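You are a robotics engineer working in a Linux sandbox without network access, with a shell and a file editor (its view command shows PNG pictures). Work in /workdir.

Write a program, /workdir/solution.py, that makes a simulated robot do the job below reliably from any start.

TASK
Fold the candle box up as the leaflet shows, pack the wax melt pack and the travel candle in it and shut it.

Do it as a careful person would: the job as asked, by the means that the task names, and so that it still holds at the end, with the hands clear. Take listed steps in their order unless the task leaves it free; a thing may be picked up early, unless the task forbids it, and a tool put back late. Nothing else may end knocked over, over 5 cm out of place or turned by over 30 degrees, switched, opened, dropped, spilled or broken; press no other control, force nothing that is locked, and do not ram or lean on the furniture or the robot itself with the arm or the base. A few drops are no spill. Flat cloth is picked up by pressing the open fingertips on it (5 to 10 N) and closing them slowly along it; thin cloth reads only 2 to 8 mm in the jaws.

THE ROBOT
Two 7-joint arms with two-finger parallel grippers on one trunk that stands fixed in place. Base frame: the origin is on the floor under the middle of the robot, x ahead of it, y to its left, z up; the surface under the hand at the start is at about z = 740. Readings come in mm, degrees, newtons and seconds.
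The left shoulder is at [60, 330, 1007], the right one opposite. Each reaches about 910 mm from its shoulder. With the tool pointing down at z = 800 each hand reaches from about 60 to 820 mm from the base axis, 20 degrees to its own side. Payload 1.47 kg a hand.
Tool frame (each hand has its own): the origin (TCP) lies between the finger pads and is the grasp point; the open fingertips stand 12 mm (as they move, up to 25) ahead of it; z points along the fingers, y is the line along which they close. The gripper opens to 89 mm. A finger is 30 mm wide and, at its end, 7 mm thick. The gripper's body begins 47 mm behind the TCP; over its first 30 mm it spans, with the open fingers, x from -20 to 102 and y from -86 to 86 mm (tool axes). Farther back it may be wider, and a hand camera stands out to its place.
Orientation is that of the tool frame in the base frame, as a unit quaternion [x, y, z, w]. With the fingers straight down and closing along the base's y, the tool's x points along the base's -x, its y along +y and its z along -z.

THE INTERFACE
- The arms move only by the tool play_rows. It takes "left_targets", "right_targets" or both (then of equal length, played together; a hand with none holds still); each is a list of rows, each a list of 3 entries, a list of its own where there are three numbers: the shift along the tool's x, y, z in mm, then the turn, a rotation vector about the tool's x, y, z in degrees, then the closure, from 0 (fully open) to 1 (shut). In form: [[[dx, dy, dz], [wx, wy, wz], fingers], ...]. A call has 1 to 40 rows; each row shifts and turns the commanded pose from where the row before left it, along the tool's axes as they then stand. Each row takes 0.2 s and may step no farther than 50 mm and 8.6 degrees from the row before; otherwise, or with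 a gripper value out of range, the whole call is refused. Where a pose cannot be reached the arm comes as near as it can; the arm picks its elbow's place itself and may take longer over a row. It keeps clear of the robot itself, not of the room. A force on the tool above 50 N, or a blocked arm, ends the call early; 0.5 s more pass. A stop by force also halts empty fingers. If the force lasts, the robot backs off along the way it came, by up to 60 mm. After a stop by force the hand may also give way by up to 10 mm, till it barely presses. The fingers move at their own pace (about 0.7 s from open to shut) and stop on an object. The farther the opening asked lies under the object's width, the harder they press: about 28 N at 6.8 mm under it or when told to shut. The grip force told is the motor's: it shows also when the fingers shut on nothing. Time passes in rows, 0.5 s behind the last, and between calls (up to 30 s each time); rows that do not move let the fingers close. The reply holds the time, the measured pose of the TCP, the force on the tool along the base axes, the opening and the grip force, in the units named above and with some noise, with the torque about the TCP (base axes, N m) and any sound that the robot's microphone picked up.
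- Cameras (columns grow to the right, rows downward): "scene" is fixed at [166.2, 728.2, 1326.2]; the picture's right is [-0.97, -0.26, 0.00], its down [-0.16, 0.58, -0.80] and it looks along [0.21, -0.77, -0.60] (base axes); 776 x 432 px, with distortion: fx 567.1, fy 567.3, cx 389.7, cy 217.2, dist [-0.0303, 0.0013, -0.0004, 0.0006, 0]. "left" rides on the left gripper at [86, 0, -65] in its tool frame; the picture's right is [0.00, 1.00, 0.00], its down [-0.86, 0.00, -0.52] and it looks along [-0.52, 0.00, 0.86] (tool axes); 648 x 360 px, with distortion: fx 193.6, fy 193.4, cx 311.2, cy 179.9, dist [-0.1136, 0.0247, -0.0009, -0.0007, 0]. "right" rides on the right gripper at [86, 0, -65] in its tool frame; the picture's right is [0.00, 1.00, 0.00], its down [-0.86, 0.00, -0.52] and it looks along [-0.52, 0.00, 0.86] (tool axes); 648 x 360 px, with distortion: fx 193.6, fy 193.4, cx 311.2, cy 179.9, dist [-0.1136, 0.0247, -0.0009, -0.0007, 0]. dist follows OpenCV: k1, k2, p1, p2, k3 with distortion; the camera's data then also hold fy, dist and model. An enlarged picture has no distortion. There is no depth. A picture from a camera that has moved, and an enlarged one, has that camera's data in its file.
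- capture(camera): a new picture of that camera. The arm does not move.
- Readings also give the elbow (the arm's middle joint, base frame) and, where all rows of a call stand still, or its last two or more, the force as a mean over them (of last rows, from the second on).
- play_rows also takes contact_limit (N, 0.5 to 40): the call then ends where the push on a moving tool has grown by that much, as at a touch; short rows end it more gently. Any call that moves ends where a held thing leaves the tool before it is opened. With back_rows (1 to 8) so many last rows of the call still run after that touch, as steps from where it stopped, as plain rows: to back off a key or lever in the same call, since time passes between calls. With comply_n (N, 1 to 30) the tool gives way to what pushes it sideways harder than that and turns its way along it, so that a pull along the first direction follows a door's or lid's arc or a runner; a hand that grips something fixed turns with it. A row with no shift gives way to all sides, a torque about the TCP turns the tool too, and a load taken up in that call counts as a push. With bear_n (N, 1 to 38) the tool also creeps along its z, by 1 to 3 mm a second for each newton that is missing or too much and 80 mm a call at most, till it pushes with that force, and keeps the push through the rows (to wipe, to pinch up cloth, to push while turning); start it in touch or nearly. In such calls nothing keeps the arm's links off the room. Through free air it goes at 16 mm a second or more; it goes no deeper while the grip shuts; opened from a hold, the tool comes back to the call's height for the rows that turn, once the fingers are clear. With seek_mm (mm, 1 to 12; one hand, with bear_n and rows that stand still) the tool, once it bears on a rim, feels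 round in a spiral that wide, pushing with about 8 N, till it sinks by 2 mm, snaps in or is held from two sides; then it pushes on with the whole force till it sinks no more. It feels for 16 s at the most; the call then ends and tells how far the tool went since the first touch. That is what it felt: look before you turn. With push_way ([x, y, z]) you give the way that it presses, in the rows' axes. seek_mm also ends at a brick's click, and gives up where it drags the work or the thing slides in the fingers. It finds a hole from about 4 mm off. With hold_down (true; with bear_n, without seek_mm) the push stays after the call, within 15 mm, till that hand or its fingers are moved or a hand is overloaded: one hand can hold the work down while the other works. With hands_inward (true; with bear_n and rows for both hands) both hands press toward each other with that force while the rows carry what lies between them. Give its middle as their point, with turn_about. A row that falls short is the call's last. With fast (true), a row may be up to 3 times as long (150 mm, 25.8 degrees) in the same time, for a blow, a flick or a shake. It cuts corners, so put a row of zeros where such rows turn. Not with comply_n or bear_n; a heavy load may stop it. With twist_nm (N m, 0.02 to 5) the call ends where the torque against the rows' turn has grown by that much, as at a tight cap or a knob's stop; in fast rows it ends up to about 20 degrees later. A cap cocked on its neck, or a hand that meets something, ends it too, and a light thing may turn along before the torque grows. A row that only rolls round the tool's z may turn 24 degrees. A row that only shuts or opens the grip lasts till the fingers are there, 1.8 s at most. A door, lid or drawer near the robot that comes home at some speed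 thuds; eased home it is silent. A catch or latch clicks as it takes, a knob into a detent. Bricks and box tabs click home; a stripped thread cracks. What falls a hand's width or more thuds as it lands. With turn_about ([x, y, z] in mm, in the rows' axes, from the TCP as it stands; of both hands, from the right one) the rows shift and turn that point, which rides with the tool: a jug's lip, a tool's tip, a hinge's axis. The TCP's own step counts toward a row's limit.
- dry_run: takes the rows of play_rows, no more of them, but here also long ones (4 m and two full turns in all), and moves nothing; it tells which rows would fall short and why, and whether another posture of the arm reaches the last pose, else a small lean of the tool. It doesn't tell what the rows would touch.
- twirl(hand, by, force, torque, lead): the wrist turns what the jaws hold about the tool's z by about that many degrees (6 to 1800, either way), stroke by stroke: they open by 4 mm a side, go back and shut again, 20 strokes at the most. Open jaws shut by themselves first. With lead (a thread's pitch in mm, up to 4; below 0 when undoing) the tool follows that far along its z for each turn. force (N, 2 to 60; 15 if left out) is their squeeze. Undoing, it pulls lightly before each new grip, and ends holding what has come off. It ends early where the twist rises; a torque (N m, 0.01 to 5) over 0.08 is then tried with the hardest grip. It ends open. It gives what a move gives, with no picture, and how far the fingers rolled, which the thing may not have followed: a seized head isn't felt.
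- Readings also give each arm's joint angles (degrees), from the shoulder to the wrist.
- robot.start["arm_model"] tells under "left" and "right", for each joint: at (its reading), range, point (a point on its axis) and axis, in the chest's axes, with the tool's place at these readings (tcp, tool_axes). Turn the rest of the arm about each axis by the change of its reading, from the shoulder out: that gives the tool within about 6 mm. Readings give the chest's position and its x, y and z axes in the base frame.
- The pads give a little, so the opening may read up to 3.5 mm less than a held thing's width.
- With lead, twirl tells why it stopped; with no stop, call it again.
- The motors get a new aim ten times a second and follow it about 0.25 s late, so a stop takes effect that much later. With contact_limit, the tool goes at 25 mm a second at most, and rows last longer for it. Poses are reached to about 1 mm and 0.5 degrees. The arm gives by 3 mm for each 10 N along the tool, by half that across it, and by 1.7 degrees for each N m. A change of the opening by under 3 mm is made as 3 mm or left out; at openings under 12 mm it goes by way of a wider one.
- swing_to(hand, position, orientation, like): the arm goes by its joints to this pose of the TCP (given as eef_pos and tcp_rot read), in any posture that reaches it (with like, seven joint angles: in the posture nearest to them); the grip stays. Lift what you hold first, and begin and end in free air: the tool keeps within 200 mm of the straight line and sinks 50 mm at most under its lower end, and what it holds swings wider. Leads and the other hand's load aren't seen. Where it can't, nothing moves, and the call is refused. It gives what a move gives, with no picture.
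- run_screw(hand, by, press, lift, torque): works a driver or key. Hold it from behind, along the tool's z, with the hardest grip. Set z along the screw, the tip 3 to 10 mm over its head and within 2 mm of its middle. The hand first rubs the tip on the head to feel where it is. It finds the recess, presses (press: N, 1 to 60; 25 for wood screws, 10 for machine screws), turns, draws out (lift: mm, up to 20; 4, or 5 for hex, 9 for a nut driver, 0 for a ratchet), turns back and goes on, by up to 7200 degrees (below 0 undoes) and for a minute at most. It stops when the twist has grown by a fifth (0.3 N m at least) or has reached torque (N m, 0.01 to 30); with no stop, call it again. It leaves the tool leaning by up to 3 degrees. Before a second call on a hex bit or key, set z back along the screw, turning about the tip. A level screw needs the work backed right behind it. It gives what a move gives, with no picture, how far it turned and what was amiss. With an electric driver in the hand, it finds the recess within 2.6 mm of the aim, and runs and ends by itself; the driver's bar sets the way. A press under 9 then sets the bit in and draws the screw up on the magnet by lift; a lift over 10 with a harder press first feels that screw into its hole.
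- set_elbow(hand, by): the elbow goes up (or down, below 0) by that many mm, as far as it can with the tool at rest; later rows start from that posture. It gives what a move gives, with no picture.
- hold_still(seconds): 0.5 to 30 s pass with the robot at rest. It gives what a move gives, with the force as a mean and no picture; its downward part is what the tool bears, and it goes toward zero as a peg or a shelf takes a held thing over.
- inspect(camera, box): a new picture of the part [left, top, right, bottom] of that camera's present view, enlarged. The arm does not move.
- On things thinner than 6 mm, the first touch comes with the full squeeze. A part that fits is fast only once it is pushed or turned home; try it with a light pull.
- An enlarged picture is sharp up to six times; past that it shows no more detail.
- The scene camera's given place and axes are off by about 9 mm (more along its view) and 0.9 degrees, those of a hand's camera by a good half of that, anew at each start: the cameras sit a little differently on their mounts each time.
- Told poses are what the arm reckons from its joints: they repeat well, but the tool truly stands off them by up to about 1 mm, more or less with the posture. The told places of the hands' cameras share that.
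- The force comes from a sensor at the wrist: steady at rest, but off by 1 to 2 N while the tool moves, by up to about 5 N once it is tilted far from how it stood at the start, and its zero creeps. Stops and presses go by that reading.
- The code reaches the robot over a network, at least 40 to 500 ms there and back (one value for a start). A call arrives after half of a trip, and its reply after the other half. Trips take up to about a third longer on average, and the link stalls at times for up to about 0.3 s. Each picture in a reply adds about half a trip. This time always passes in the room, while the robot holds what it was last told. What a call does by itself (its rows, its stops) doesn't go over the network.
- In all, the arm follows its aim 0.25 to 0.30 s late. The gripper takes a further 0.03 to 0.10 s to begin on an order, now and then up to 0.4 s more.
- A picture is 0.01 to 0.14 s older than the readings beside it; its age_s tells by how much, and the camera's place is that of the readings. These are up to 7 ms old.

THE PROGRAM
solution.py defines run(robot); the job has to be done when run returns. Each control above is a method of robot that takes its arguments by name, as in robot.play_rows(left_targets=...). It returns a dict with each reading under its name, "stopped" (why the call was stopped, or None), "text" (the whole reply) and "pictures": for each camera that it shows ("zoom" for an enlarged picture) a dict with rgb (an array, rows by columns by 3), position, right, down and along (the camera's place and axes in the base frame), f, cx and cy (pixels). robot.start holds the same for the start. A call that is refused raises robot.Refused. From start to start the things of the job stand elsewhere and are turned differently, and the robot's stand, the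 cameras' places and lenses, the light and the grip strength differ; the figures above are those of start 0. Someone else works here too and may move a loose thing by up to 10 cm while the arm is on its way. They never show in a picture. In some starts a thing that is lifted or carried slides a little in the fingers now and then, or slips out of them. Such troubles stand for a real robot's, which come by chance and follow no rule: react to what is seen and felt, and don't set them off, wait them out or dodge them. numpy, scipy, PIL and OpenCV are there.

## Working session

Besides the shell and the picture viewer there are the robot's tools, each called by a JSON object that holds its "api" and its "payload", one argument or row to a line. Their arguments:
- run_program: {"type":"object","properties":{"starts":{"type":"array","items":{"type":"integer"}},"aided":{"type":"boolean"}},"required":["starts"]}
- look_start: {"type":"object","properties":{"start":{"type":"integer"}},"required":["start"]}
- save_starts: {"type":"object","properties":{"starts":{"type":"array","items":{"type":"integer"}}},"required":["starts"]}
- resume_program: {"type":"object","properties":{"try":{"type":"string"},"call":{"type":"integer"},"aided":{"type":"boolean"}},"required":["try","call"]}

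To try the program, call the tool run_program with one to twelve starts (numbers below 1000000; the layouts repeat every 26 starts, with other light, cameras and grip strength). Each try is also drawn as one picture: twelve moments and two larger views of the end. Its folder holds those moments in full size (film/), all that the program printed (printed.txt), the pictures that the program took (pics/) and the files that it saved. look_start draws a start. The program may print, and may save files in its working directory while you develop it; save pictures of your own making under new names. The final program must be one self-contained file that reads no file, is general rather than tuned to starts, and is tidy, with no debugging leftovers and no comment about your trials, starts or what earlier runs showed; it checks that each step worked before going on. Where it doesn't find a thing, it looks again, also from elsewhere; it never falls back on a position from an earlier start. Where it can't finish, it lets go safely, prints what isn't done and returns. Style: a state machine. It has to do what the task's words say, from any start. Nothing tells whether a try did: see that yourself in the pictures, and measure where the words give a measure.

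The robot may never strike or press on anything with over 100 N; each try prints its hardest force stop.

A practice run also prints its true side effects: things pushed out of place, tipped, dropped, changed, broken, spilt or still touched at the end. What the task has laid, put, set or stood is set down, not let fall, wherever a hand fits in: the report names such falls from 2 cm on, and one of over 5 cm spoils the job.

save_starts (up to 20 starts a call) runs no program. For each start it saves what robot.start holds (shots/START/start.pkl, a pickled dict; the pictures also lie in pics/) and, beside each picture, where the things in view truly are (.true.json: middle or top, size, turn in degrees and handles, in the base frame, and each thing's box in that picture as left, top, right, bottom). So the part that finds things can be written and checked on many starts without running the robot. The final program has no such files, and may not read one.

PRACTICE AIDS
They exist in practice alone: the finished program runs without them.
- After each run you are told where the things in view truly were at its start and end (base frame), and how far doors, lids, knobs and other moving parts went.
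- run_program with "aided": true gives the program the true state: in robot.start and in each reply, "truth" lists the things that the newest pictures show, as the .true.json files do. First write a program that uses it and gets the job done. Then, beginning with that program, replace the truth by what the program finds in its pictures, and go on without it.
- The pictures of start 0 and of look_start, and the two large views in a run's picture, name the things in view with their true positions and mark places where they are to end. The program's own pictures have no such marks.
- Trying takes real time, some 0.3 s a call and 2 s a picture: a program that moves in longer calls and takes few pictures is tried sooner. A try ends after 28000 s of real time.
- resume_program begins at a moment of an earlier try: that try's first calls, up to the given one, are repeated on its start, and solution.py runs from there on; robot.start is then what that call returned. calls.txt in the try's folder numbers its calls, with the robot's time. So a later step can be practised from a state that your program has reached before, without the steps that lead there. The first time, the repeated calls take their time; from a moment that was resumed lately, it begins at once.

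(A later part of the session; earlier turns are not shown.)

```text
truly, at the end (base frame, mm): candle box middle [489.0, 149.0, 742.0], turned -10.0 degrees; wax melt pack middle [605.0, -100.0, 752.0], turned 6.0 degrees; candle box inside top [489.0, 151.0, 744.0], turned -10.0 degrees; travel candle middle [632.0, 177.0, 754.0], turned -60.0 degrees; yellow t-shirt middle [454.0, 462.0, 761.0], its own corners (two of the hem, then the upper outer ends) [[379.0, 468.0, 742.0], [423.0, 373.0, 742.0], [472.0, 375.0, 741.0], [403.0, 534.0, 741.0]], the middle of its top edge [564.0, 448.0, 741.0], 22% lying open; candle box left front ear middle [401.0, 78.0, 760.0], turned to 0.3 degrees (shut 90.0, open 0.0); candle box left side middle [415.0, 162.0, 761.0], turned to 73.3 degrees (shut 90.0, open 0.0); candle box inner wall middle [466.0, 22.0, 743.0], turned to 1.3 degrees (shut 90.0, open 0.0); candle box wall top middle [470.0, 44.0, 742.0], turned to 1.3 degrees (shut 90.0, open 0.0); candle box front wall middle [474.0, 67.0, 742.0], turned to 1.1 degrees (shut 90.0, open 0.0); candle box lid flap middle [530.0, 381.0, 752.0], turned to 1.4 degrees (shut 90.0, open 0.0); candle box left lid wing middle [440.0, 325.0, 748.0], turned to 1.4 degrees (shut 90.0, open 0.0); candle box right front ear middle [561.0, 50.0, 742.0], turned to 1.3 degrees (shut 90.0, open 0.0); candle box lid middle [517.0, 309.0, 748.0], turned to 1.2 degrees (shut 90.0, open 0.0); candle box left back ear middle [430.0, 244.0, 762.0], turned to -0.2 degrees (shut 90.0, open 0.0); candle box right side middle [576.0, 133.0, 743.0], turned to 1.1 degrees (shut 90.0, open 0.0)
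truly, parts that move: candle box inner wall turns from 90 (shut) to 0 (open) degrees: 0 at the start, 0 to 1.4 on the way, 1.3 at the end; candle box wall top turns from 90 (shut) to 0 (open) degrees: 0 at the start, 0 to 2.2 on the way, 1.3 at the end; candle box left lid wing turns from 90 (shut) to 0 (open) degrees: 0 at the start, 0 to 4 on the way, 1.4 at the end; candle box front wall turns from 90 (shut) to 0 (open) degrees: 0.1 at the start, 0.1 to 4.1 on the way, 1.1 at the end; candle box left front ear turns from 90 (shut) to 0 (open) degrees: 0 at the start, 0 to 0.5 on the way, 0.3 at the end; candle box left back ear turns from 90 (shut) to 0 (open) degrees: -0 at the start, -0.2 to 0.1 on the way, -0.2 at the end; candle box lid turns from 90 (shut) to 0 (open) degrees: 0.2 at the start, -2 to 1.5 on the way, 1.2 at the end; candle box back wall turns from 90 (shut) to 0 (open) degrees: 0.4 at the start, -5.1 to 9.4 on the way, 1.3 at the end
free_blank: the cloth did not come off the blank.
free_blank: the cloth did not come off the blank.
Not done: free blank and the steps after it.

start 31: the program ran to its end; ended at 672 s after 350 calls; force stops 0; side effects: none; picture: runs/065_start31/film.png
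truly, at the start (base frame, mm): candle box middle [420.0, 140.0, 742.0], turned -152.0 degrees; wax melt pack middle [593.0, -189.0, 752.0], turned -172.0 degrees; candle box inside top [421.0, 138.0, 744.0], turned -152.0 degrees; travel candle middle [591.0, 170.0, 754.0], turned -70.0 degrees; candle box right lid wing middle [429.0, -43.0, 742.0], turned to 0.0 degrees (shut 90.0, open 0.0); candle box lid flap middle [532.0, -68.0, 742.0], turned to -0.0 degrees (shut 90.0, open 0.0); candle box front wall middle [380.0, 213.0, 743.0], turned to 0.2 degrees (shut 90.0, open 0.0); candle box wall top middle [369.0, 233.0, 743.0], turned to 0.0 degrees (shut 90.0, open 0.0); candle box left front ear middle [457.0, 256.0, 743.0], turned to -0.0 degrees (shut 90.0, open 0.0); candle box lid middle [497.0, -3.0, 742.0], turned to 0.2 degrees (shut 90.0, open 0.0); candle box inner wall middle [358.0, 253.0, 743.0], turned to 0.0 degrees (shut 90.0, open 0.0); candle box left side middle [498.0, 182.0, 742.0], turned to -0.0 degrees (shut 90.0, open 0.0); towel middle [419.0, -311.0, 759.0], its own corners [[325.0, -314.0, 741.0], [409.0, -355.0, 741.0], [543.0, -332.0, 741.0], [490.0, -306.0, 772.0]], 20% lying open; candle box right back ear middle [382.0, 24.0, 742.0], turned to 0.3 degrees (shut 90.0, open 0.0); candle box right front ear middle [302.0, 172.0, 743.0], turned to -0.0 degrees (shut 90.0, open 0.0); candle box right side middle [342.0, 97.0, 742.0], turned to -0.0 degrees (shut 90.0, open 0.0)
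truly, at the end (base frame, mm): candle box middle [446.0, 68.0, 741.0], turned -179.0 degrees; candle box inside top [446.0, 66.0, 743.0], turned -179.0 degrees; candle box wall top middle [445.0, 129.0, 781.0], turned to 80.5 degrees (shut 90.0, open 0.0); candle box lid flap middle [445.0, 120.0, 763.0], turned to 84.9 degrees (shut 90.0, open 0.0); candle box inner wall middle [445.0, 125.0, 762.0], turned to 98.3 degrees (shut 90.0, open 0.0); candle box front wall middle [445.0, 132.0, 761.0], turned to 89.3 degrees (shut 90.0, open 0.0); candle box lid middle [446.0, 60.0, 779.0], turned to 94.5 degrees (shut 90.0, open 0.0); candle box right lid wing middle [381.0, 61.0, 765.0], turned to 87.0 degrees (shut 90.0, open 0.0); candle box right side middle [377.0, 66.0, 761.0], turned to 89.2 degrees (shut 90.0, open 0.0); candle box left lid wing middle [511.0, 64.0, 765.0], turned to 87.0 degrees (shut 90.0, open 0.0); candle box left side middle [515.0, 69.0, 761.0], turned to 89.2 degrees (shut 90.0, open 0.0); candle box back wall middle [447.0, 2.0, 761.0], turned to 86.8 degrees (shut 90.0, open 0.0); candle box left back ear middle [494.0, 7.0, 761.0], turned to 89.2 degrees (shut 90.0, open 0.0); box leaflet middle [745.0, -3.0, 873.0], turned -90.0 degrees; yellow t-shirt middle [385.0, 389.0, 765.0], its own corners (two of the hem, then the upper outer ends) [[322.0, 409.0, 742.0], [353.0, 316.0, 747.0], [380.0, 284.0, 749.0], [346.0, 469.0, 741.0]], the middle of its top edge [486.0, 353.0, 743.0], 21% lying open; towel middle [419.0, -311.0, 759.0], its own corners [[325.0, -314.0, 741.0], [409.0, -355.0, 741.0], [543.0, -332.0, 741.0], [490.0, -306.0, 772.0]], 20% lying open
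truly, parts that move: candle box right lid wing turns from 90 (shut) to 0 (open) degrees: 0 at the start, 0 to 98.1 on the way, 87 at the end; candle box lid flap turns from 90 (shut) to 0 (open) degrees: -0 at the start, -0 to 108.9 on the way, 84.9 at the end; candle box front wall turns from 90 (shut) to 0 (open) degrees: 0.2 at the start, -2.9 to 91.6 on the way, 89.3 at the end; candle box wall top turns from 90 (shut) to 0 (open) degrees: 0 at the start, -0.1 to 84.5 on the way, 80.5 at the end; candle box left front ear turns from 90 (shut) to 0 (open) degrees: -0 at the start, -0.3 to 141.9 on the way, 89.5 at the end; candle box lid turns from 90 (shut) to 0 (open) degrees: 0.2 at the start, -0.4 to 94.5 on the way, 94.5 at the end; candle box inner wall turns from 90 (shut) to 0 (open) degrees: 0 at the start, 0 to 122.8 on the way, 98.3 at the end; candle box left side turns from 90 (shut) to 0 (open) degrees: -0 at the start, -0 to 131.2 on the way, 89.2 at the end
pack_candle: the travel candle has moved.
The box is folded, packed and shut.

start 41: the program ran to its end; ended at 838 s after 383 calls; force stops 0; side effects: none; picture: runs/065_start41/film.png
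truly, at the start (base frame, mm): candle box middle [452.0, 97.0, 742.0], turned 164.0 degrees; wax melt pack middle [588.0, -181.0, 752.0], turned -165.0 degrees; candle box inside top [451.0, 95.0, 744.0], turned 164.0 degrees; travel candle middle [629.0, 148.0, 754.0], turned -57.0 degrees; candle box left lid wing middle [482.0, -84.0, 742.0], turned to 0.0 degrees (shut 90.0, open 0.0); candle box lid middle [407.0, -59.0, 742.0], turned to 0.2 degrees (shut 90.0, open 0.0); candle box lid flap middle [387.0, -130.0, 742.0], turned to 0.0 degrees (shut 90.0, open 0.0); candle box left back ear middle [514.0, -8.0, 742.0], turned to 0.2 degrees (shut 90.0, open 0.0); candle box back wall middle [429.0, 16.0, 742.0], turned to 0.2 degrees (shut 90.0, open 0.0); candle box right lid wing middle [331.0, -40.0, 742.0], turned to -0.0 degrees (shut 90.0, open 0.0); yellow t-shirt middle [440.0, 336.0, 768.0], its own corners (two of the hem, then the upper outer ends) [[377.0, 354.0, 742.0], [406.0, 267.0, 742.0], [436.0, 240.0, 741.0], [396.0, 418.0, 741.0]], the middle of its top edge [540.0, 315.0, 742.0], 21% lying open; candle box right front ear middle [390.0, 203.0, 743.0], turned to -0.0 degrees (shut 90.0, open 0.0); candle box right back ear middle [344.0, 41.0, 742.0], turned to 0.0 degrees (shut 90.0, open 0.0); candle box wall top middle [481.0, 199.0, 743.0], turned to 0.0 degrees (shut 90.0, open 0.0); candle box inner wall middle [488.0, 221.0, 743.0], turned to 0.0 degrees (shut 90.0, open 0.0); candle box front wall middle [475.0, 177.0, 743.0], turned to 0.0 degrees (shut 90.0, open 0.0)
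truly, at the end (base frame, mm): candle box middle [439.0, 27.0, 741.0], turned -179.0 degrees; candle box inside top [439.0, 26.0, 743.0], turned -179.0 degrees; candle box wall top middle [438.0, 88.0, 781.0], turned to 79.1 degrees (shut 90.0, open 0.0); candle box lid flap middle [438.0, 80.0, 764.0], turned to 85.4 degrees (shut 90.0, open 0.0); candle box inner wall middle [438.0, 85.0, 762.0], turned to 99.7 degrees (shut 90.0, open 0.0); candle box front wall middle [438.0, 92.0, 761.0], turned to 89.3 degrees (shut 90.0, open 0.0); candle box lid middle [440.0, 20.0, 780.0], turned to 93.9 degrees (shut 90.0, open 0.0); candle box right lid wing middle [374.0, 21.0, 765.0], turned to 86.9 degrees (shut 90.0, open 0.0); candle box right side middle [370.0, 26.0, 761.0], turned to 89.1 degrees (shut 90.0, open 0.0); candle box left lid wing middle [505.0, 24.0, 765.0], turned to 86.9 degrees (shut 90.0, open 0.0); candle box left side middle [509.0, 29.0, 761.0], turned to 89.1 degrees (shut 90.0, open 0.0); candle box back wall middle [441.0, -38.0, 761.0], turned to 86.8 degrees (shut 90.0, open 0.0); candle box left back ear middle [488.0, -32.0, 761.0], turned to 89.3 degrees (shut 90.0, open 0.0); yellow t-shirt middle [451.0, 352.0, 767.0], its own corners (two of the hem, then the upper outer ends) [[378.0, 354.0, 742.0], [455.0, 287.0, 741.0], [442.0, 249.0, 748.0], [394.0, 423.0, 741.0]], the middle of its top edge [545.0, 314.0, 743.0], 20% lying open; box leaflet middle [800.0, -36.0, 873.0], turned -90.0 degrees; towel middle [469.0, -361.0, 759.0], its own corners [[376.0, -364.0, 741.0], [459.0, -405.0, 741.0], [593.0, -382.0, 741.0], [540.0, -356.0, 772.0]], 20% lying open
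truly, parts that move: candle box left lid wing turns from 90 (shut) to 0 (open) degrees: 0 at the start, -1 to 95.7 on the way, 86.9 at the end; candle box lid turns from 90 (shut) to 0 (open) degrees: 0.2 at the start, -1.4 to 93.9 on the way, 93.9 at the end; candle box lid flap turns from 90 (shut) to 0 (open) degrees: 0 at the start, -0.5 to 107.9 on the way, 85.4 at the end; candle box left back ear turns from 90 (shut) to 0 (open) degrees: 0.2 at the start, 0.1 to 141.9 on the way, 89.3 at the end; candle box back wall turns from 90 (shut) to 0 (open) degrees: 0.2 at the start, -0.9 to 90.7 on the way, 86.8 at the end; candle box right lid wing turns from 90 (shut) to 0 (open) degrees: -0 at the start, -0.4 to 98.2 on the way, 86.9 at the end; candle box right front ear turns from 90 (shut) to 0 (open) degrees: -0 at the start, -0.6 to 142.5 on the way, 89.5 at the end; candle box right back ear turns from 90 (shut) to 0 (open) degrees: 0 at the start, 0 to 142.6 on the way, 89.3 at the end
free_blank: the cloth did not come off the blank.
The box is folded, packed and shut.

start 51: the program ran to its end; ended at 248 s after 127 calls; force stops 0; side effects: none; picture: runs/065_start51/film.png
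truly, at the start (base frame, mm): candle box middle [381.0, 40.0, 742.0], turned 19.0 degrees; wax melt pack middle [552.0, -136.0, 752.0], turned -45.0 degrees; candle box inside top [381.0, 42.0, 743.0], turned 19.0 degrees; travel candle middle [567.0, 142.0, 754.0], turned -103.0 degrees; candle box inner wall middle [424.0, -82.0, 742.0], turned to 0.0 degrees (shut 90.0, open 0.0); candle box wall top middle [416.0, -60.0, 742.0], turned to 0.0 degrees (shut 90.0, open 0.0); candle box front wall middle [409.0, -39.0, 742.0], turned to 0.0 degrees (shut 90.0, open 0.0); candle box right front ear middle [493.0, -11.0, 742.0], turned to -0.0 degrees (shut 90.0, open 0.0); candle box left front ear middle [326.0, -69.0, 742.0], turned to 0.1 degrees (shut 90.0, open 0.0); candle box right lid wing middle [401.0, 222.0, 743.0], turned to 0.0 degrees (shut 90.0, open 0.0); yellow t-shirt middle [390.0, 336.0, 768.0], its own corners (two of the hem, then the upper outer ends) [[327.0, 354.0, 742.0], [356.0, 266.0, 742.0], [385.0, 240.0, 741.0], [346.0, 418.0, 741.0]], the middle of its top edge [490.0, 315.0, 742.0], 20% lying open; candle box right back ear middle [437.0, 148.0, 742.0], turned to -0.0 degrees (shut 90.0, open 0.0); candle box lid middle [328.0, 193.0, 743.0], turned to 0.2 degrees (shut 90.0, open 0.0); candle box back wall middle [354.0, 119.0, 742.0], turned to 0.4 degrees (shut 90.0, open 0.0); candle box right side middle [465.0, 69.0, 742.0], turned to -0.0 degrees (shut 90.0, open 0.0); candle box left side middle [297.0, 11.0, 742.0], turned to 0.0 degrees (shut 90.0, open 0.0)
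truly, at the end (base frame, mm): candle box middle [356.0, 35.0, 746.0], turned 16.0 degrees; wax melt pack middle [552.0, -136.0, 752.0], turned -45.0 degrees; candle box inside top [356.0, 36.0, 748.0], turned 16.0 degrees; travel candle middle [567.0, 142.0, 754.0], turned -103.0 degrees; candle box left front ear middle [303.0, -69.0, 758.0], turned to -0.5 degrees (shut 90.0, open 0.0); candle box left side middle [280.0, 12.0, 762.0], turned to 59.1 degrees (shut 90.0, open 0.0); candle box inner wall middle [391.0, -90.0, 743.0], turned to 1.2 degrees (shut 90.0, open 0.0); candle box wall top middle [385.0, -68.0, 742.0], turned to 1.1 degrees (shut 90.0, open 0.0); candle box front wall middle [379.0, -46.0, 743.0], turned to 1.3 degrees (shut 90.0, open 0.0); candle box left back ear middle [257.0, 92.0, 766.0], turned to -1.2 degrees (shut 90.0, open 0.0); candle box right front ear middle [464.0, -23.0, 744.0], turned to 1.4 degrees (shut 90.0, open 0.0); towel middle [419.0, -361.0, 759.0], its own corners [[326.0, -364.0, 741.0], [409.0, -405.0, 741.0], [543.0, -382.0, 741.0], [490.0, -356.0, 772.0]], 20% lying open; candle box back wall middle [333.0, 115.0, 751.0], turned to 1.0 degrees (shut 90.0, open 0.0); candle box right side middle [441.0, 59.0, 748.0], turned to 1.0 degrees (shut 90.0, open 0.0); box leaflet middle [739.0, -49.0, 873.0], turned -86.0 degrees; candle box left lid wing middle [236.0, 171.0, 757.0], turned to 1.4 degrees (shut 90.0, open 0.0)
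truly, parts that move: candle box inner wall turns from 90 (shut) to 0 (open) degrees: 0 at the start, 0 to 1.6 on the way, 1.2 at the end; candle box wall top turns from 90 (shut) to 0 (open) degrees: 0 at the start, 0 to 2.9 on the way, 1.1 at the end; candle box front wall turns from 90 (shut) to 0 (open) degrees: 0 at the start, 0 to 3 on the way, 1.3 at the end; candle box right front ear turns from 90 (shut) to 0 (open) degrees: -0 at the start, -0 to 1.4 on the way, 1.4 at the end; candle box left front ear turns from 90 (shut) to 0 (open) degrees: 0.1 at the start, -0.5 to 1.5 on the way, -0.5 at the end; candle box right lid wing turns from 90 (shut) to 0 (open) degrees: 0 at the start, -2.2 to 2 on the way, -1.3 at the end; candle box right back ear turns from 90 (shut) to 0 (open) degrees: -0 at the start, -0 to -0 on the way, -0 at the end; candle box lid turns from 90 (shut) to 0 (open) degrees: 0.2 at the start, -1.8 to 5.1 on the way, 0.9 at the end
crease_far_side: the box was not to be made out.
crease_far_side: the box was not to be made out.
Not done: crease far side and the steps after it.

start 44: the program ran to its end; ended at 698 s after 330 calls; force stops 0; side effects: none; picture: runs/065_start44/film.png
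truly, at the start (base frame, mm): candle box middle [400.0, 145.0, 741.0], turned 157.0 degrees; wax melt pack middle [543.0, -49.0, 752.0], turned 14.0 degrees; candle box inside top [399.0, 143.0, 743.0], turned 157.0 degrees; travel candle middle [568.0, 206.0, 754.0], turned -63.0 degrees; folded yellow t-shirt middle [670.0, 428.0, 771.0], turned -89.0 degrees; folded yellow t-shirt middle [680.0, 432.0, 750.0], turned -91.0 degrees; candle box inner wall middle [450.0, 263.0, 741.0], turned to 0.0 degrees (shut 90.0, open 0.0); candle box wall top middle [441.0, 243.0, 741.0], turned to -0.0 degrees (shut 90.0, open 0.0); candle box left front ear middle [514.0, 188.0, 741.0], turned to -0.0 degrees (shut 90.0, open 0.0); yellow t-shirt middle [390.0, 436.0, 768.0], its own corners (two of the hem, then the upper outer ends) [[327.0, 454.0, 742.0], [356.0, 367.0, 742.0], [386.0, 340.0, 741.0], [346.0, 518.0, 741.0]], the middle of its top edge [490.0, 415.0, 742.0], 20% lying open; candle box front wall middle [432.0, 222.0, 741.0], turned to -0.0 degrees (shut 90.0, open 0.0); candle box left lid wing middle [407.0, -38.0, 741.0], turned to 0.0 degrees (shut 90.0, open 0.0); towel middle [419.0, -261.0, 759.0], its own corners [[326.0, -264.0, 741.0], [409.0, -305.0, 741.0], [543.0, -282.0, 741.0], [490.0, -256.0, 772.0]], 20% lying open; candle box right front ear middle [352.0, 257.0, 741.0], turned to -0.0 degrees (shut 90.0, open 0.0); candle box left back ear middle [448.0, 34.0, 741.0], turned to 0.0 degrees (shut 90.0, open 0.0); candle box lid flap middle [307.0, -73.0, 741.0], turned to 0.0 degrees (shut 90.0, open 0.0)
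truly, at the end (base frame, mm): candle box middle [452.0, 97.0, 741.0], turned -180.0 degrees; candle box inside top [452.0, 95.0, 743.0], turned -180.0 degrees; candle box wall top middle [452.0, 158.0, 781.0], turned to 75.8 degrees (shut 90.0, open 0.0); candle box lid flap middle [452.0, 150.0, 764.0], turned to 85.6 degrees (shut 90.0, open 0.0); candle box inner wall middle [452.0, 154.0, 763.0], turned to 102.8 degrees (shut 90.0, open 0.0); candle box lid middle [452.0, 90.0, 780.0], turned to 93.8 degrees (shut 90.0, open 0.0); candle box front wall middle [452.0, 161.0, 761.0], turned to 89.4 degrees (shut 90.0, open 0.0); candle box right lid wing middle [387.0, 92.0, 766.0], turned to 86.9 degrees (shut 90.0, open 0.0); candle box right side middle [383.0, 97.0, 761.0], turned to 89.1 degrees (shut 90.0, open 0.0); candle box left lid wing middle [518.0, 93.0, 766.0], turned to 86.9 degrees (shut 90.0, open 0.0); candle box left side middle [522.0, 98.0, 761.0], turned to 89.1 degrees (shut 90.0, open 0.0); candle box back wall middle [453.0, 32.0, 761.0], turned to 86.8 degrees (shut 90.0, open 0.0); candle box left back ear middle [500.0, 37.0, 761.0], turned to 89.4 degrees (shut 90.0, open 0.0); box leaflet middle [750.0, 22.0, 873.0], turned -90.0 degrees; yellow t-shirt middle [390.0, 436.0, 768.0], its own corners (two of the hem, then the upper outer ends) [[327.0, 454.0, 742.0], [356.0, 367.0, 742.0], [386.0, 340.0, 741.0], [346.0, 518.0, 741.0]], the middle of its top edge [490.0, 415.0, 742.0], 20% lying open; towel middle [419.0, -261.0, 759.0], its own corners [[326.0, -264.0, 741.0], [409.0, -305.0, 741.0], [543.0, -282.0, 741.0], [490.0, -256.0, 772.0]], 20% lying open
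truly, parts that move: candle box inner wall turns from 90 (shut) to 0 (open) degrees: 0 at the start, 0 to 121.7 on the way, 102.8 at the end; candle box wall top turns from 90 (shut) to 0 (open) degrees: -0 at the start, -0.1 to 84.1 on the way, 75.8 at the end; candle box left front ear turns from 90 (shut) to 0 (open) degrees: -0 at the start, -0.1 to 141.3 on the way, 89.5 at the end; candle box front wall turns from 90 (shut) to 0 (open) degrees: -0 at the start, -2 to 91.7 on the way, 89.4 at the end; candle box left lid wing turns from 90 (shut) to 0 (open) degrees: 0 at the start, -1 to 94.8 on the way, 86.9 at the end; candle box right front ear turns from 90 (shut) to 0 (open) degrees: -0 at the start, -0 to 142.8 on the way, 89.5 at the end; candle box left back ear turns from 90 (shut) to 0 (open) degrees: 0 at the start, 0 to 141.7 on the way, 89.4 at the end; candle box lid flap turns from 90 (shut) to 0 (open) degrees: 0 at the start, -0.1 to 109.1 on the way, 85.6 at the end
The box is folded, packed and shut.

start 45: the program ran to its end; ended at 620 s after 325 calls; force stops 0; side effects: none; picture: runs/065_start45/film.png
truly, at the start (base frame, mm): candle box middle [326.0, 112.0, 741.0], turned -146.0 degrees; wax melt pack middle [523.0, -121.0, 752.0], turned -86.0 degrees; candle box inside top [327.0, 111.0, 743.0], turned -146.0 degrees; travel candle middle [533.0, 144.0, 754.0], turned -88.0 degrees; candle box lid flap middle [457.0, -84.0, 741.0], turned to 0.0 degrees (shut 90.0, open 0.0); candle box lid middle [416.0, -23.0, 741.0], turned to -0.0 degrees (shut 90.0, open 0.0); candle box right lid wing middle [352.0, -68.0, 741.0], turned to 0.0 degrees (shut 90.0, open 0.0); candle box left lid wing middle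 [483.0, 19.0, 741.0], turned to 0.0 degrees (shut 90.0, open 0.0); candle box back wall middle [372.0, 43.0, 741.0], turned to -0.0 degrees (shut 90.0, open 0.0); box leaflet middle [693.0, 10.0, 873.0], turned -89.0 degrees; candle box right back ear middle [298.0, -6.0, 741.0], turned to 0.0 degrees (shut 90.0, open 0.0); yellow t-shirt middle [340.0, 386.0, 768.0], its own corners (two of the hem, then the upper outer ends) [[277.0, 404.0, 742.0], [306.0, 317.0, 742.0], [336.0, 290.0, 741.0], [296.0, 468.0, 741.0]], the middle of its top edge [440.0, 365.0, 742.0], 20% lying open; candle box left back ear middle [445.0, 92.0, 741.0], turned to 0.0 degrees (shut 90.0, open 0.0); towel middle [369.0, -311.0, 759.0], its own corners [[275.0, -314.0, 741.0], [359.0, -355.0, 741.0], [493.0, -332.0, 741.0], [440.0, -306.0, 772.0]], 20% lying open; candle box left front ear middle [352.0, 232.0, 741.0], turned to -0.0 degrees (shut 90.0, open 0.0); candle box inner wall middle [254.0, 220.0, 741.0], turned to 0.0 degrees (shut 90.0, open 0.0)
truly, at the end (base frame, mm): candle box middle [454.0, 66.0, 741.0], turned -179.0 degrees; candle box inside top [454.0, 65.0, 743.0], turned -179.0 degrees; candle box wall top middle [453.0, 127.0, 781.0], turned to 75.9 degrees (shut 90.0, open 0.0); candle box lid flap middle [453.0, 119.0, 764.0], turned to 85.4 degrees (shut 90.0, open 0.0); candle box inner wall middle [453.0, 124.0, 763.0], turned to 102.7 degrees (shut 90.0, open 0.0); candle box front wall middle [453.0, 131.0, 761.0], turned to 89.4 degrees (shut 90.0, open 0.0); candle box lid middle [454.0, 59.0, 780.0], turned to 93.9 degrees (shut 90.0, open 0.0); candle box right lid wing middle [388.0, 61.0, 765.0], turned to 86.9 degrees (shut 90.0, open 0.0);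 candle box right side middle [384.0, 66.0, 761.0], turned to 89.1 degrees (shut 90.0, open 0.0); candle box left lid wing middle [519.0, 62.0, 765.0], turned to 86.9 degrees (shut 90.0, open 0.0); candle box left side middle [523.0, 67.0, 761.0], turned to 89.1 degrees (shut 90.0, open 0.0); candle box back wall middle [454.0, 1.0, 761.0], turned to 86.8 degrees (shut 90.0, open 0.0); candle box left back ear middle [501.0, 6.0, 761.0], turned to 89.4 degrees (shut 90.0, open 0.0); box leaflet middle [693.0, 10.0, 873.0], turned -89.0 degrees; yellow t-shirt middle [340.0, 386.0, 768.0], its own corners (two of the hem, then the upper outer ends) [[277.0, 404.0, 742.0], [306.0, 317.0, 742.0], [336.0, 290.0, 741.0], [296.0, 468.0, 741.0]], the middle of its top edge [440.0, 365.0, 742.0], 21% lying open; folded yellow t-shirt middle [620.0, 377.0, 771.0], turned -89.0 degrees
truly, parts that move: candle box lid flap turns from 90 (shut) to 0 (open) degrees: 0 at the start, -0.1 to 108.2 on the way, 85.4 at the end; candle box lid turns from 90 (shut) to 0 (open) degrees: -0 at the start, -4 to 93.9 on the way, 93.9 at the end; candle box right lid wing turns from 90 (shut) to 0 (open) degrees: 0 at the start, 0 to 98.9 on the way, 86.9 at the end; candle box left lid wing turns from 90 (shut) to 0 (open) degrees: 0 at the start, -0.5 to 95 on the way, 86.9 at the end; candle box back wall turns from 90 (shut) to 0 (open) degrees: -0 at the start, -0.9 to 90.7 on the way, 86.8 at the end; candle box right back ear turns from 90 (shut) to 0 (open) degrees: 0 at the start, 0 to 142.1 on the way, 89.2 at the end; candle box left back ear turns from 90 (shut) to 0 (open) degrees: 0 at the start, 0 to 142.2 on the way, 89.4 at the end; candle box left front ear turns from 90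 (shut) to 0 (open) degrees: -0 at the start, -0 to 141.9 on the way, 89.5 at the end
The box is folded, packed and shut.

start 47: the program ran to its end; ended at 736 s after 313 calls; force stops 0; side effects: none; picture: runs/065_start47/film.png
truly, at the start (base frame, mm): candle box middle [457.0, 13.0, 741.0], turned 164.0 degrees; wax melt pack middle [615.0, -222.0, 752.0], turned -176.0 degrees; candle box inside top [457.0, 12.0, 743.0], turned 164.0 degrees; travel candle middle [610.0, 94.0, 754.0], turned -99.0 degrees; candle box lid middle [412.0, -142.0, 741.0], turned to -0.0 degrees (shut 90.0, open 0.0); candle box left lid wing middle [487.0, -167.0, 741.0], turned to 0.0 degrees (shut 90.0, open 0.0); candle box lid flap middle [391.0, -213.0, 741.0], turned to 0.0 degrees (shut 90.0, open 0.0); candle box back wall middle [434.0, -67.0, 741.0], turned to -0.0 degrees (shut 90.0, open 0.0); candle box right lid wing middle [335.0, -123.0, 741.0], turned to 0.0 degrees (shut 90.0, open 0.0); candle box left back ear middle [519.0, -91.0, 741.0], turned to 0.0 degrees (shut 90.0, open 0.0); candle box right back ear middle [349.0, -41.0, 741.0], turned to 0.0 degrees (shut 90.0, open 0.0); towel middle [469.0, -361.0, 759.0], its own corners [[376.0, -364.0, 741.0], [459.0, -405.0, 741.0], [593.0, -382.0, 741.0], [540.0, -356.0, 772.0]], 20% lying open; candle box left side middle [542.0, -12.0, 741.0], turned to -0.0 degrees (shut 90.0, open 0.0); candle box right side middle [372.0, 38.0, 741.0], turned to 0.0 degrees (shut 90.0, open 0.0); candle box front wall middle [481.0, 94.0, 741.0], turned to -0.0 degrees (shut 90.0, open 0.0); candle box left front ear middle [566.0, 70.0, 741.0], turned to -0.0 degrees (shut 90.0, open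 0.0)
truly, at the end (base frame, mm): candle box middle [441.0, 21.0, 741.0], turned -179.0 degrees; candle box inside top [441.0, 20.0, 743.0], turned -179.0 degrees; candle box wall top middle [439.0, 82.0, 781.0], turned to 79.8 degrees (shut 90.0, open 0.0); candle box lid flap middle [440.0, 74.0, 764.0], turned to 85.3 degrees (shut 90.0, open 0.0); candle box inner wall middle [439.0, 79.0, 762.0], turned to 99.0 degrees (shut 90.0, open 0.0); candle box front wall middle [439.0, 86.0, 761.0], turned to 89.3 degrees (shut 90.0, open 0.0); candle box lid middle [441.0, 14.0, 780.0], turned to 94.0 degrees (shut 90.0, open 0.0); candle box right side middle [372.0, 20.0, 761.0], turned to 89.1 degrees (shut 90.0, open 0.0); candle box left lid wing middle [506.0, 18.0, 765.0], turned to 86.9 degrees (shut 90.0, open 0.0); candle box left side middle [510.0, 23.0, 761.0], turned to 89.1 degrees (shut 90.0, open 0.0); candle box back wall middle [443.0, -44.0, 761.0], turned to 86.8 degrees (shut 90.0, open 0.0); candle box left back ear middle [489.0, -38.0, 761.0], turned to 89.3 degrees (shut 90.0, open 0.0); yellow t-shirt middle [440.0, 336.0, 768.0], its own corners (two of the hem, then the upper outer ends) [[377.0, 354.0, 742.0], [406.0, 267.0, 742.0], [436.0, 240.0, 741.0], [396.0, 418.0, 741.0]], the middle of its top edge [540.0, 315.0, 742.0], 20% lying open; box leaflet middle [786.0, -37.0, 873.0], turned -92.0 degrees; towel middle [469.0, -361.0, 759.0], its own corners [[376.0, -364.0, 741.0], [459.0, -405.0, 741.0], [593.0, -382.0, 741.0], [540.0, -356.0, 772.0]], 20% lying open; folded yellow t-shirt middle [720.0, 328.0, 771.0], turned -89.0 degrees
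truly, parts that move: candle box lid turns from 90 (shut) to 0 (open) degrees: -0 at the start, -1.4 to 94 on the way, 94 at the end; candle box left lid wing turns from 90 (shut) to 0 (open) degrees: 0 at the start, 0 to 95.4 on the way, 86.9 at the end; candle box lid flap turns from 90 (shut) to 0 (open) degrees: 0 at the start, -0.2 to 108.2 on the way, 85.3 at the end; candle box back wall turns from 90 (shut) to 0 (open) degrees: -0 at the start, -0.9 to 90.7 on the way, 86.8 at the end; candle box right lid wing turns from 90 (shut) to 0 (open) degrees: 0 at the start, 0 to 98.1 on the way, 86.9 at the end; candle box left back ear turns from 90 (shut) to 0 (open) degrees: 0 at the start, -0.1 to 141.6 on the way, 89.3 at the end; candle box right back ear turns from 90 (shut) to 0 (open) degrees: 0 at the start, 0 to 142.9 on the way, 89.3 at the end; candle box left side turns from 90 (shut) to 0 (open) degrees: -0 at the start, -0 to 127.3 on the way, 89.1 at the end
The box is folded, packed and shut.

start 49: the program ran to its end; ended at 648 s after 327 calls; force stops 0; side effects: none; picture: runs/065_start49/film.png
truly, at the start (base frame, mm): candle box middle [359.0, 74.0, 741.0], turned 172.0 degrees; wax melt pack middle [555.0, -207.0, 752.0], turned 23.0 degrees; candle box inside top [359.0, 73.0, 743.0], turned 172.0 degrees; travel candle middle [558.0, 89.0, 754.0], turned -87.0 degrees; yellow t-shirt middle [390.0, 336.0, 768.0], its own corners (two of the hem, then the upper outer ends) [[327.0, 354.0, 742.0], [356.0, 267.0, 742.0], [386.0, 240.0, 741.0], [346.0, 418.0, 741.0]], the middle of its top edge [490.0, 315.0, 742.0], 21% lying open; candle box inner wall middle [377.0, 202.0, 741.0], turned to 0.0 degrees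 (shut 90.0, open 0.0); candle box wall top middle [374.0, 180.0, 741.0], turned to -0.0 degrees (shut 90.0, open 0.0); candle box lid flap middle [326.0, -160.0, 741.0], turned to 0.0 degrees (shut 90.0, open 0.0); candle box front wall middle [371.0, 157.0, 741.0], turned to -0.0 degrees (shut 90.0, open 0.0); candle box left lid wing middle [414.0, -100.0, 741.0], turned to 0.0 degrees (shut 90.0, open 0.0); towel middle [419.0, -361.0, 759.0], its own corners [[326.0, -364.0, 741.0], [409.0, -405.0, 741.0], [543.0, -382.0, 741.0], [490.0, -356.0, 772.0]], 20% lying open; candle box left front ear middle [459.0, 146.0, 741.0], turned to -0.0 degrees (shut 90.0, open 0.0); candle box lid middle [337.0, -86.0, 741.0], turned to 0.0 degrees (shut 90.0, open 0.0); candle box right front ear middle [284.0, 171.0, 741.0], turned to -0.0 degrees (shut 90.0, open 0.0); candle box left back ear middle [435.0, -20.0, 741.0], turned to 0.0 degrees (shut 90.0, open 0.0); candle box left side middle [447.0, 62.0, 741.0], turned to -0.0 degrees (shut 90.0, open 0.0)
truly, at the end (base frame, mm): candle box middle [454.0, 24.0, 741.0], turned -179.0 degrees; candle box inside top [454.0, 22.0, 743.0], turned -179.0 degrees; candle box wall top middle [453.0, 85.0, 781.0], turned to 76.5 degrees (shut 90.0, open 0.0); candle box lid flap middle [454.0, 76.0, 763.0], turned to 85.1 degrees (shut 90.0, open 0.0); candle box inner wall middle [453.0, 81.0, 763.0], turned to 102.2 degrees (shut 90.0, open 0.0); candle box front wall middle [453.0, 88.0, 761.0], turned to 89.4 degrees (shut 90.0, open 0.0); candle box lid middle [455.0, 17.0, 779.0], turned to 94.2 degrees (shut 90.0, open 0.0); candle box right lid wing middle [389.0, 18.0, 765.0], turned to 86.9 degrees (shut 90.0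, open 0.0); candle box right side middle [385.0, 23.0, 761.0], turned to 89.2 degrees (shut 90.0, open 0.0); candle box left lid wing middle [520.0, 20.0, 765.0], turned to 86.9 degrees (shut 90.0, open 0.0); candle box left side middle [524.0, 25.0, 761.0], turned to 89.2 degrees (shut 90.0, open 0.0); candle box back wall middle [456.0, -41.0, 761.0], turned to 86.8 degrees (shut 90.0, open 0.0); candle box left back ear middle [502.0, -36.0, 761.0], turned to 89.2 degrees (shut 90.0, open 0.0); box leaflet middle [732.0, -32.0, 873.0], turned -87.0 degrees; yellow t-shirt middle [390.0, 336.0, 768.0], its own corners (two of the hem, then the upper outer ends) [[327.0, 354.0, 742.0], [356.0, 267.0, 742.0], [386.0, 240.0, 741.0], [346.0, 418.0, 741.0]], the middle of its top edge [490.0, 315.0, 742.0], 21% lying open; towel middle [419.0, -361.0, 759.0], its own corners [[326.0, -364.0, 741.0], [409.0, -405.0, 741.0], [543.0, -382.0, 741.0], [490.0, -356.0, 772.0]], 20% lying open
truly, parts that move: candle box inner wall turns from 90 (shut) to 0 (open) degrees: 0 at the start, 0 to 121.5 on the way, 102.2 at the end; candle box wall top turns from 90 (shut) to 0 (open) degrees: -0 at the start, -0.1 to 84.6 on the way, 76.5 at the end; candle box lid flap turns from 90 (shut) to 0 (open) degrees: 0 at the start, -0.3 to 108.4 on the way, 85.1 at the end; candle box front wall turns from 90 (shut) to 0 (open) degrees: -0 at the start, -0.8 to 91.6 on the way, 89.4 at the end; candle box left lid wing turns from 90 (shut) to 0 (open) degrees: 0 at the start, -0.5 to 94.5 on the way, 86.9 at the end; candle box left front ear turns from 90 (shut) to 0 (open) degrees: -0 at the start, -0 to 141.9 on the way, 89.5 at the end; candle box lid turns from 90 (shut) to 0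 (open) degrees: 0 at the start, -2.7 to 94.2 on the way, 94.2 at the end; candle box right front ear turns from 90 (shut) to 0 (open) degrees: -0 at the start, -0.1 to 142.9 on the way, 89.5 at the end
The box is folded, packed and shut.

start 35: the program ran to its end; ended at 664 s after 333 calls; force stops 0; side effects: none; picture: runs/065_start35/film.png
truly, at the start (base frame, mm): candle box middle [362.0, -7.0, 741.0], turned 165.0 degrees; wax melt pack middle [560.0, -187.0, 752.0], turned 152.0 degrees; candle box inside top [361.0, -8.0, 743.0], turned 165.0 degrees; travel candle middle [579.0, 110.0, 754.0], turned -65.0 degrees; towel middle [419.0, -361.0, 759.0], its own corners [[326.0, -364.0, 741.0], [409.0, -405.0, 741.0], [543.0, -382.0, 741.0], [490.0, -356.0, 772.0]], 20% lying open; candle box inner wall middle [394.0, 118.0, 741.0], turned to 0.0 degrees (shut 90.0, open 0.0); candle box left lid wing middle [397.0, -186.0, 741.0], turned to 0.0 degrees (shut 90.0, open 0.0); candle box wall top middle [388.0, 96.0, 741.0], turned to 0.0 degrees (shut 90.0, open 0.0); candle box front wall middle [383.0, 74.0, 741.0], turned to -0.0 degrees (shut 90.0, open 0.0); candle box left back ear middle [426.0, -109.0, 741.0], turned to 0.0 degrees (shut 90.0, open 0.0); candle box left front ear middle [469.0, 53.0, 741.0], turned to -0.0 degrees (shut 90.0, open 0.0); box leaflet middle [745.0, -69.0, 873.0], turned -88.0 degrees; yellow t-shirt middle [390.0, 336.0, 768.0], its own corners (two of the hem, then the upper outer ends) [[327.0, 354.0, 742.0], [356.0, 267.0, 742.0], [386.0, 240.0, 741.0], [346.0, 418.0, 741.0]], the middle of its top edge [490.0, 315.0, 742.0], 20% lying open; candle box right front ear middle [297.0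, 98.0, 741.0], turned to -0.0 degrees (shut 90.0, open 0.0); candle box left side middle [447.0, -29.0, 741.0], turned to -0.0 degrees (shut 90.0, open 0.0); candle box lid middle [321.0, -164.0, 741.0], turned to 0.0 degrees (shut 90.0, open 0.0)
truly, at the end (base frame, mm): candle box middle [453.0, 18.0, 741.0], turned -180.0 degrees; candle box inside top [453.0, 16.0, 743.0], turned -180.0 degrees; candle box wall top middle [452.0, 79.0, 782.0], turned to 73.8 degrees (shut 90.0, open 0.0); candle box lid flap middle [453.0, 71.0, 764.0], turned to 85.6 degrees (shut 90.0, open 0.0); candle box inner wall middle [453.0, 75.0, 763.0], turned to 104.8 degrees (shut 90.0, open 0.0); candle box lid middle [453.0, 11.0, 780.0], turned to 93.7 degrees (shut 90.0, open 0.0); candle box front wall middle [452.0, 82.0, 761.0], turned to 89.5 degrees (shut 90.0, open 0.0); candle box right lid wing middle [388.0, 13.0, 766.0], turned to 86.9 degrees (shut 90.0, open 0.0); candle box right side middle [384.0, 17.0, 761.0], turned to 89.1 degrees (shut 90.0, open 0.0); candle box left lid wing middle [518.0, 14.0, 766.0], turned to 86.9 degrees (shut 90.0, open 0.0); candle box left side middle [522.0, 18.0, 761.0], turned to 89.1 degrees (shut 90.0, open 0.0); candle box back wall middle [454.0, -47.0, 761.0], turned to 86.8 degrees (shut 90.0, open 0.0); candle box left back ear middle [500.0, -43.0, 761.0], turned to 89.3 degrees (shut 90.0, open 0.0); box leaflet middle [745.0, -69.0, 873.0], turned -88.0 degrees; yellow t-shirt middle [390.0, 336.0, 768.0], its own corners (two of the hem, then the upper outer ends) [[327.0, 354.0, 742.0], [356.0, 267.0, 742.0], [386.0, 240.0, 741.0], [346.0, 418.0, 741.0]], the middle of its top edge [490.0, 315.0, 742.0], 21% lying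 open; towel middle [419.0, -361.0, 759.0], its own corners [[326.0, -364.0, 741.0], [409.0, -405.0, 741.0], [543.0, -382.0, 741.0], [490.0, -356.0, 772.0]], 20% lying open
truly, parts that move: candle box inner wall turns from 90 (shut) to 0 (open) degrees: 0 at the start, 0 to 121.2 on the way, 104.8 at the end; candle box left lid wing turns from 90 (shut) to 0 (open) degrees: 0 at the start, -0.1 to 95.1 on the way, 86.9 at the end; candle box wall top turns from 90 (shut) to 0 (open) degrees: 0 at the start, -0.1 to 80.7 on the way, 73.8 at the end; candle box front wall turns from 90 (shut) to 0 (open) degrees: -0 at the start, -0.2 to 91.7 on the way, 89.5 at the end; candle box left back ear turns from 90 (shut) to 0 (open) degrees: 0 at the start, 0 to 142.2 on the way, 89.3 at the end; candle box left front ear turns from 90 (shut) to 0 (open) degrees: -0 at the start, -0 to 141.8 on the way, 89.5 at the end; candle box right front ear turns from 90 (shut) to 0 (open) degrees: -0 at the start, -0.3 to 142.5 on the way, 89.5 at the end; candle box left side turns from 90 (shut) to 0 (open) degrees: -0 at the start, -0 to 123 on the way, 89.1 at the end
Not done: press lid and the steps after it.

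start 32: the program ran to its end; ended at 671 s after 332 calls; force stops 0; side effects: none; picture: runs/065_start32/film.png
truly, at the start (base frame, mm): candle box middle [455.0, -68.0, 741.0], turned 144.0 degrees; wax melt pack middle [618.0, -197.0, 752.0], turned 29.0 degrees; candle box inside top [454.0, -69.0, 743.0], turned 144.0 degrees; travel candle middle [613.0, 71.0, 754.0], turned -90.0 degrees; candle box left lid wing middle [422.0, -248.0, 741.0], turned to 0.0 degrees (shut 90.0, open 0.0); towel middle [469.0, -411.0, 759.0], its own corners [[376.0, -414.0, 741.0], [459.0, -455.0, 741.0], [593.0, -432.0, 741.0], [540.0, -406.0, 772.0]], 20% lying open; candle box left back ear middle [478.0, -187.0, 741.0], turned to 0.0 degrees (shut 90.0, open 0.0); candle box lid middle [360.0, -199.0, 741.0], turned to -0.0 degrees (shut 90.0, open 0.0); candle box lid flap middle [317.0, -259.0, 741.0], turned to 0.0 degrees (shut 90.0, open 0.0); candle box back wall middle [406.0, -136.0, 741.0], turned to -0.0 degrees (shut 90.0, open 0.0); candle box left side middle [527.0, -120.0, 741.0], turned to -0.0 degrees (shut 90.0, open 0.0); yellow t-shirt middle [440.0, 286.0, 768.0], its own corners (two of the hem, then the upper outer ends) [[377.0, 304.0, 742.0], [406.0, 217.0, 742.0], [436.0, 190.0, 741.0], [396.0, 368.0, 741.0]], the middle of its top edge [540.0, 265.0, 742.0], 20% lying open; candle box right lid wing middle [295.0, -155.0, 741.0], turned to 0.0 degrees (shut 90.0, open 0.0); candle box right front ear middle [434.0, 53.0, 741.0], turned to -0.0 degrees (shut 90.0, open 0.0); candle box right back ear middle [335.0, -83.0, 741.0], turned to 0.0 degrees (shut 90.0, open 0.0); candle box inner wall middle [531.0, 37.0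, 741.0], turned to 0.0 degrees (shut 90.0, open 0.0)
truly, at the end (base frame, mm): candle box middle [443.0, -27.0, 741.0], turned -178.0 degrees; candle box inside top [443.0, -29.0, 743.0], turned -178.0 degrees; candle box wall top middle [441.0, 34.0, 781.0], turned to 77.7 degrees (shut 90.0, open 0.0); candle box lid flap middle [441.0, 25.0, 763.0], turned to 85.2 degrees (shut 90.0, open 0.0); candle box inner wall middle [441.0, 30.0, 763.0], turned to 101.0 degrees (shut 90.0, open 0.0); candle box front wall middle [441.0, 37.0, 761.0], turned to 89.4 degrees (shut 90.0, open 0.0); candle box lid middle [443.0, -35.0, 779.0], turned to 94.2 degrees (shut 90.0, open 0.0); candle box right lid wing middle [378.0, -34.0, 765.0], turned to 87.0 degrees (shut 90.0, open 0.0); candle box right side middle [373.0, -29.0, 761.0], turned to 89.2 degrees (shut 90.0, open 0.0); candle box left lid wing middle [508.0, -30.0, 765.0], turned to 86.9 degrees (shut 90.0, open 0.0); candle box left side middle [512.0, -26.0, 761.0], turned to 89.2 degrees (shut 90.0, open 0.0); candle box back wall middle [444.0, -93.0, 761.0], turned to 86.9 degrees (shut 90.0, open 0.0); candle box left back ear middle [491.0, -87.0, 761.0], turned to 89.6 degrees (shut 90.0, open 0.0); yellow t-shirt middle [440.0, 286.0, 768.0], its own corners (two of the hem, then the upper outer ends) [[377.0, 304.0, 742.0], [406.0, 217.0, 742.0], [436.0, 190.0, 741.0], [396.0, 368.0, 741.0]], the middle of its top edge [540.0, 265.0, 742.0], 20% lying open; box leaflet middle [787.0, -95.0, 873.0], turned -94.0 degrees; towel middle [469.0, -411.0, 759.0], its own corners [[376.0, -414.0, 741.0], [459.0, -455.0, 741.0], [593.0, -432.0, 741.0], [540.0, -406.0, 772.0]], 20% lying open
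truly, parts that move: candle box left lid wing turns from 90 (shut) to 0 (open) degrees: 0 at the start, -0.7 to 94.8 on the way, 86.9 at the end; candle box left back ear turns from 90 (shut) to 0 (open) degrees: 0 at the start, 0 to 142.2 on the way, 89.6 at the end; candle box lid turns from 90 (shut) to 0 (open) degrees: -0 at the start, -1.4 to 94.2 on the way, 94.2 at the end; candle box lid flap turns from 90 (shut) to 0 (open) degrees: 0 at the start, -0.1 to 107.5 on the way, 85.2 at the end; candle box back wall turns from 90 (shut) to 0 (open) degrees: -0 at the start, -1 to 90.7 on the way, 86.9 at the end; candle box left side turns from 90 (shut) to 0 (open) degrees: -0 at the start, -0 to 127.5 on the way, 89.2 at the end; candle box right lid wing turns from 90 (shut) to 0 (open) degrees: 0 at the start, 0 to 98.6 on the way, 87 at the end; candle box right front ear turns from 90 (shut) to 0 (open) degrees: -0 at the start, -0.1 to 142.8 on the way, 89.5 at the end
pack_wax: the wax melt pack slipped out.
The box is folded, packed and shut.
```

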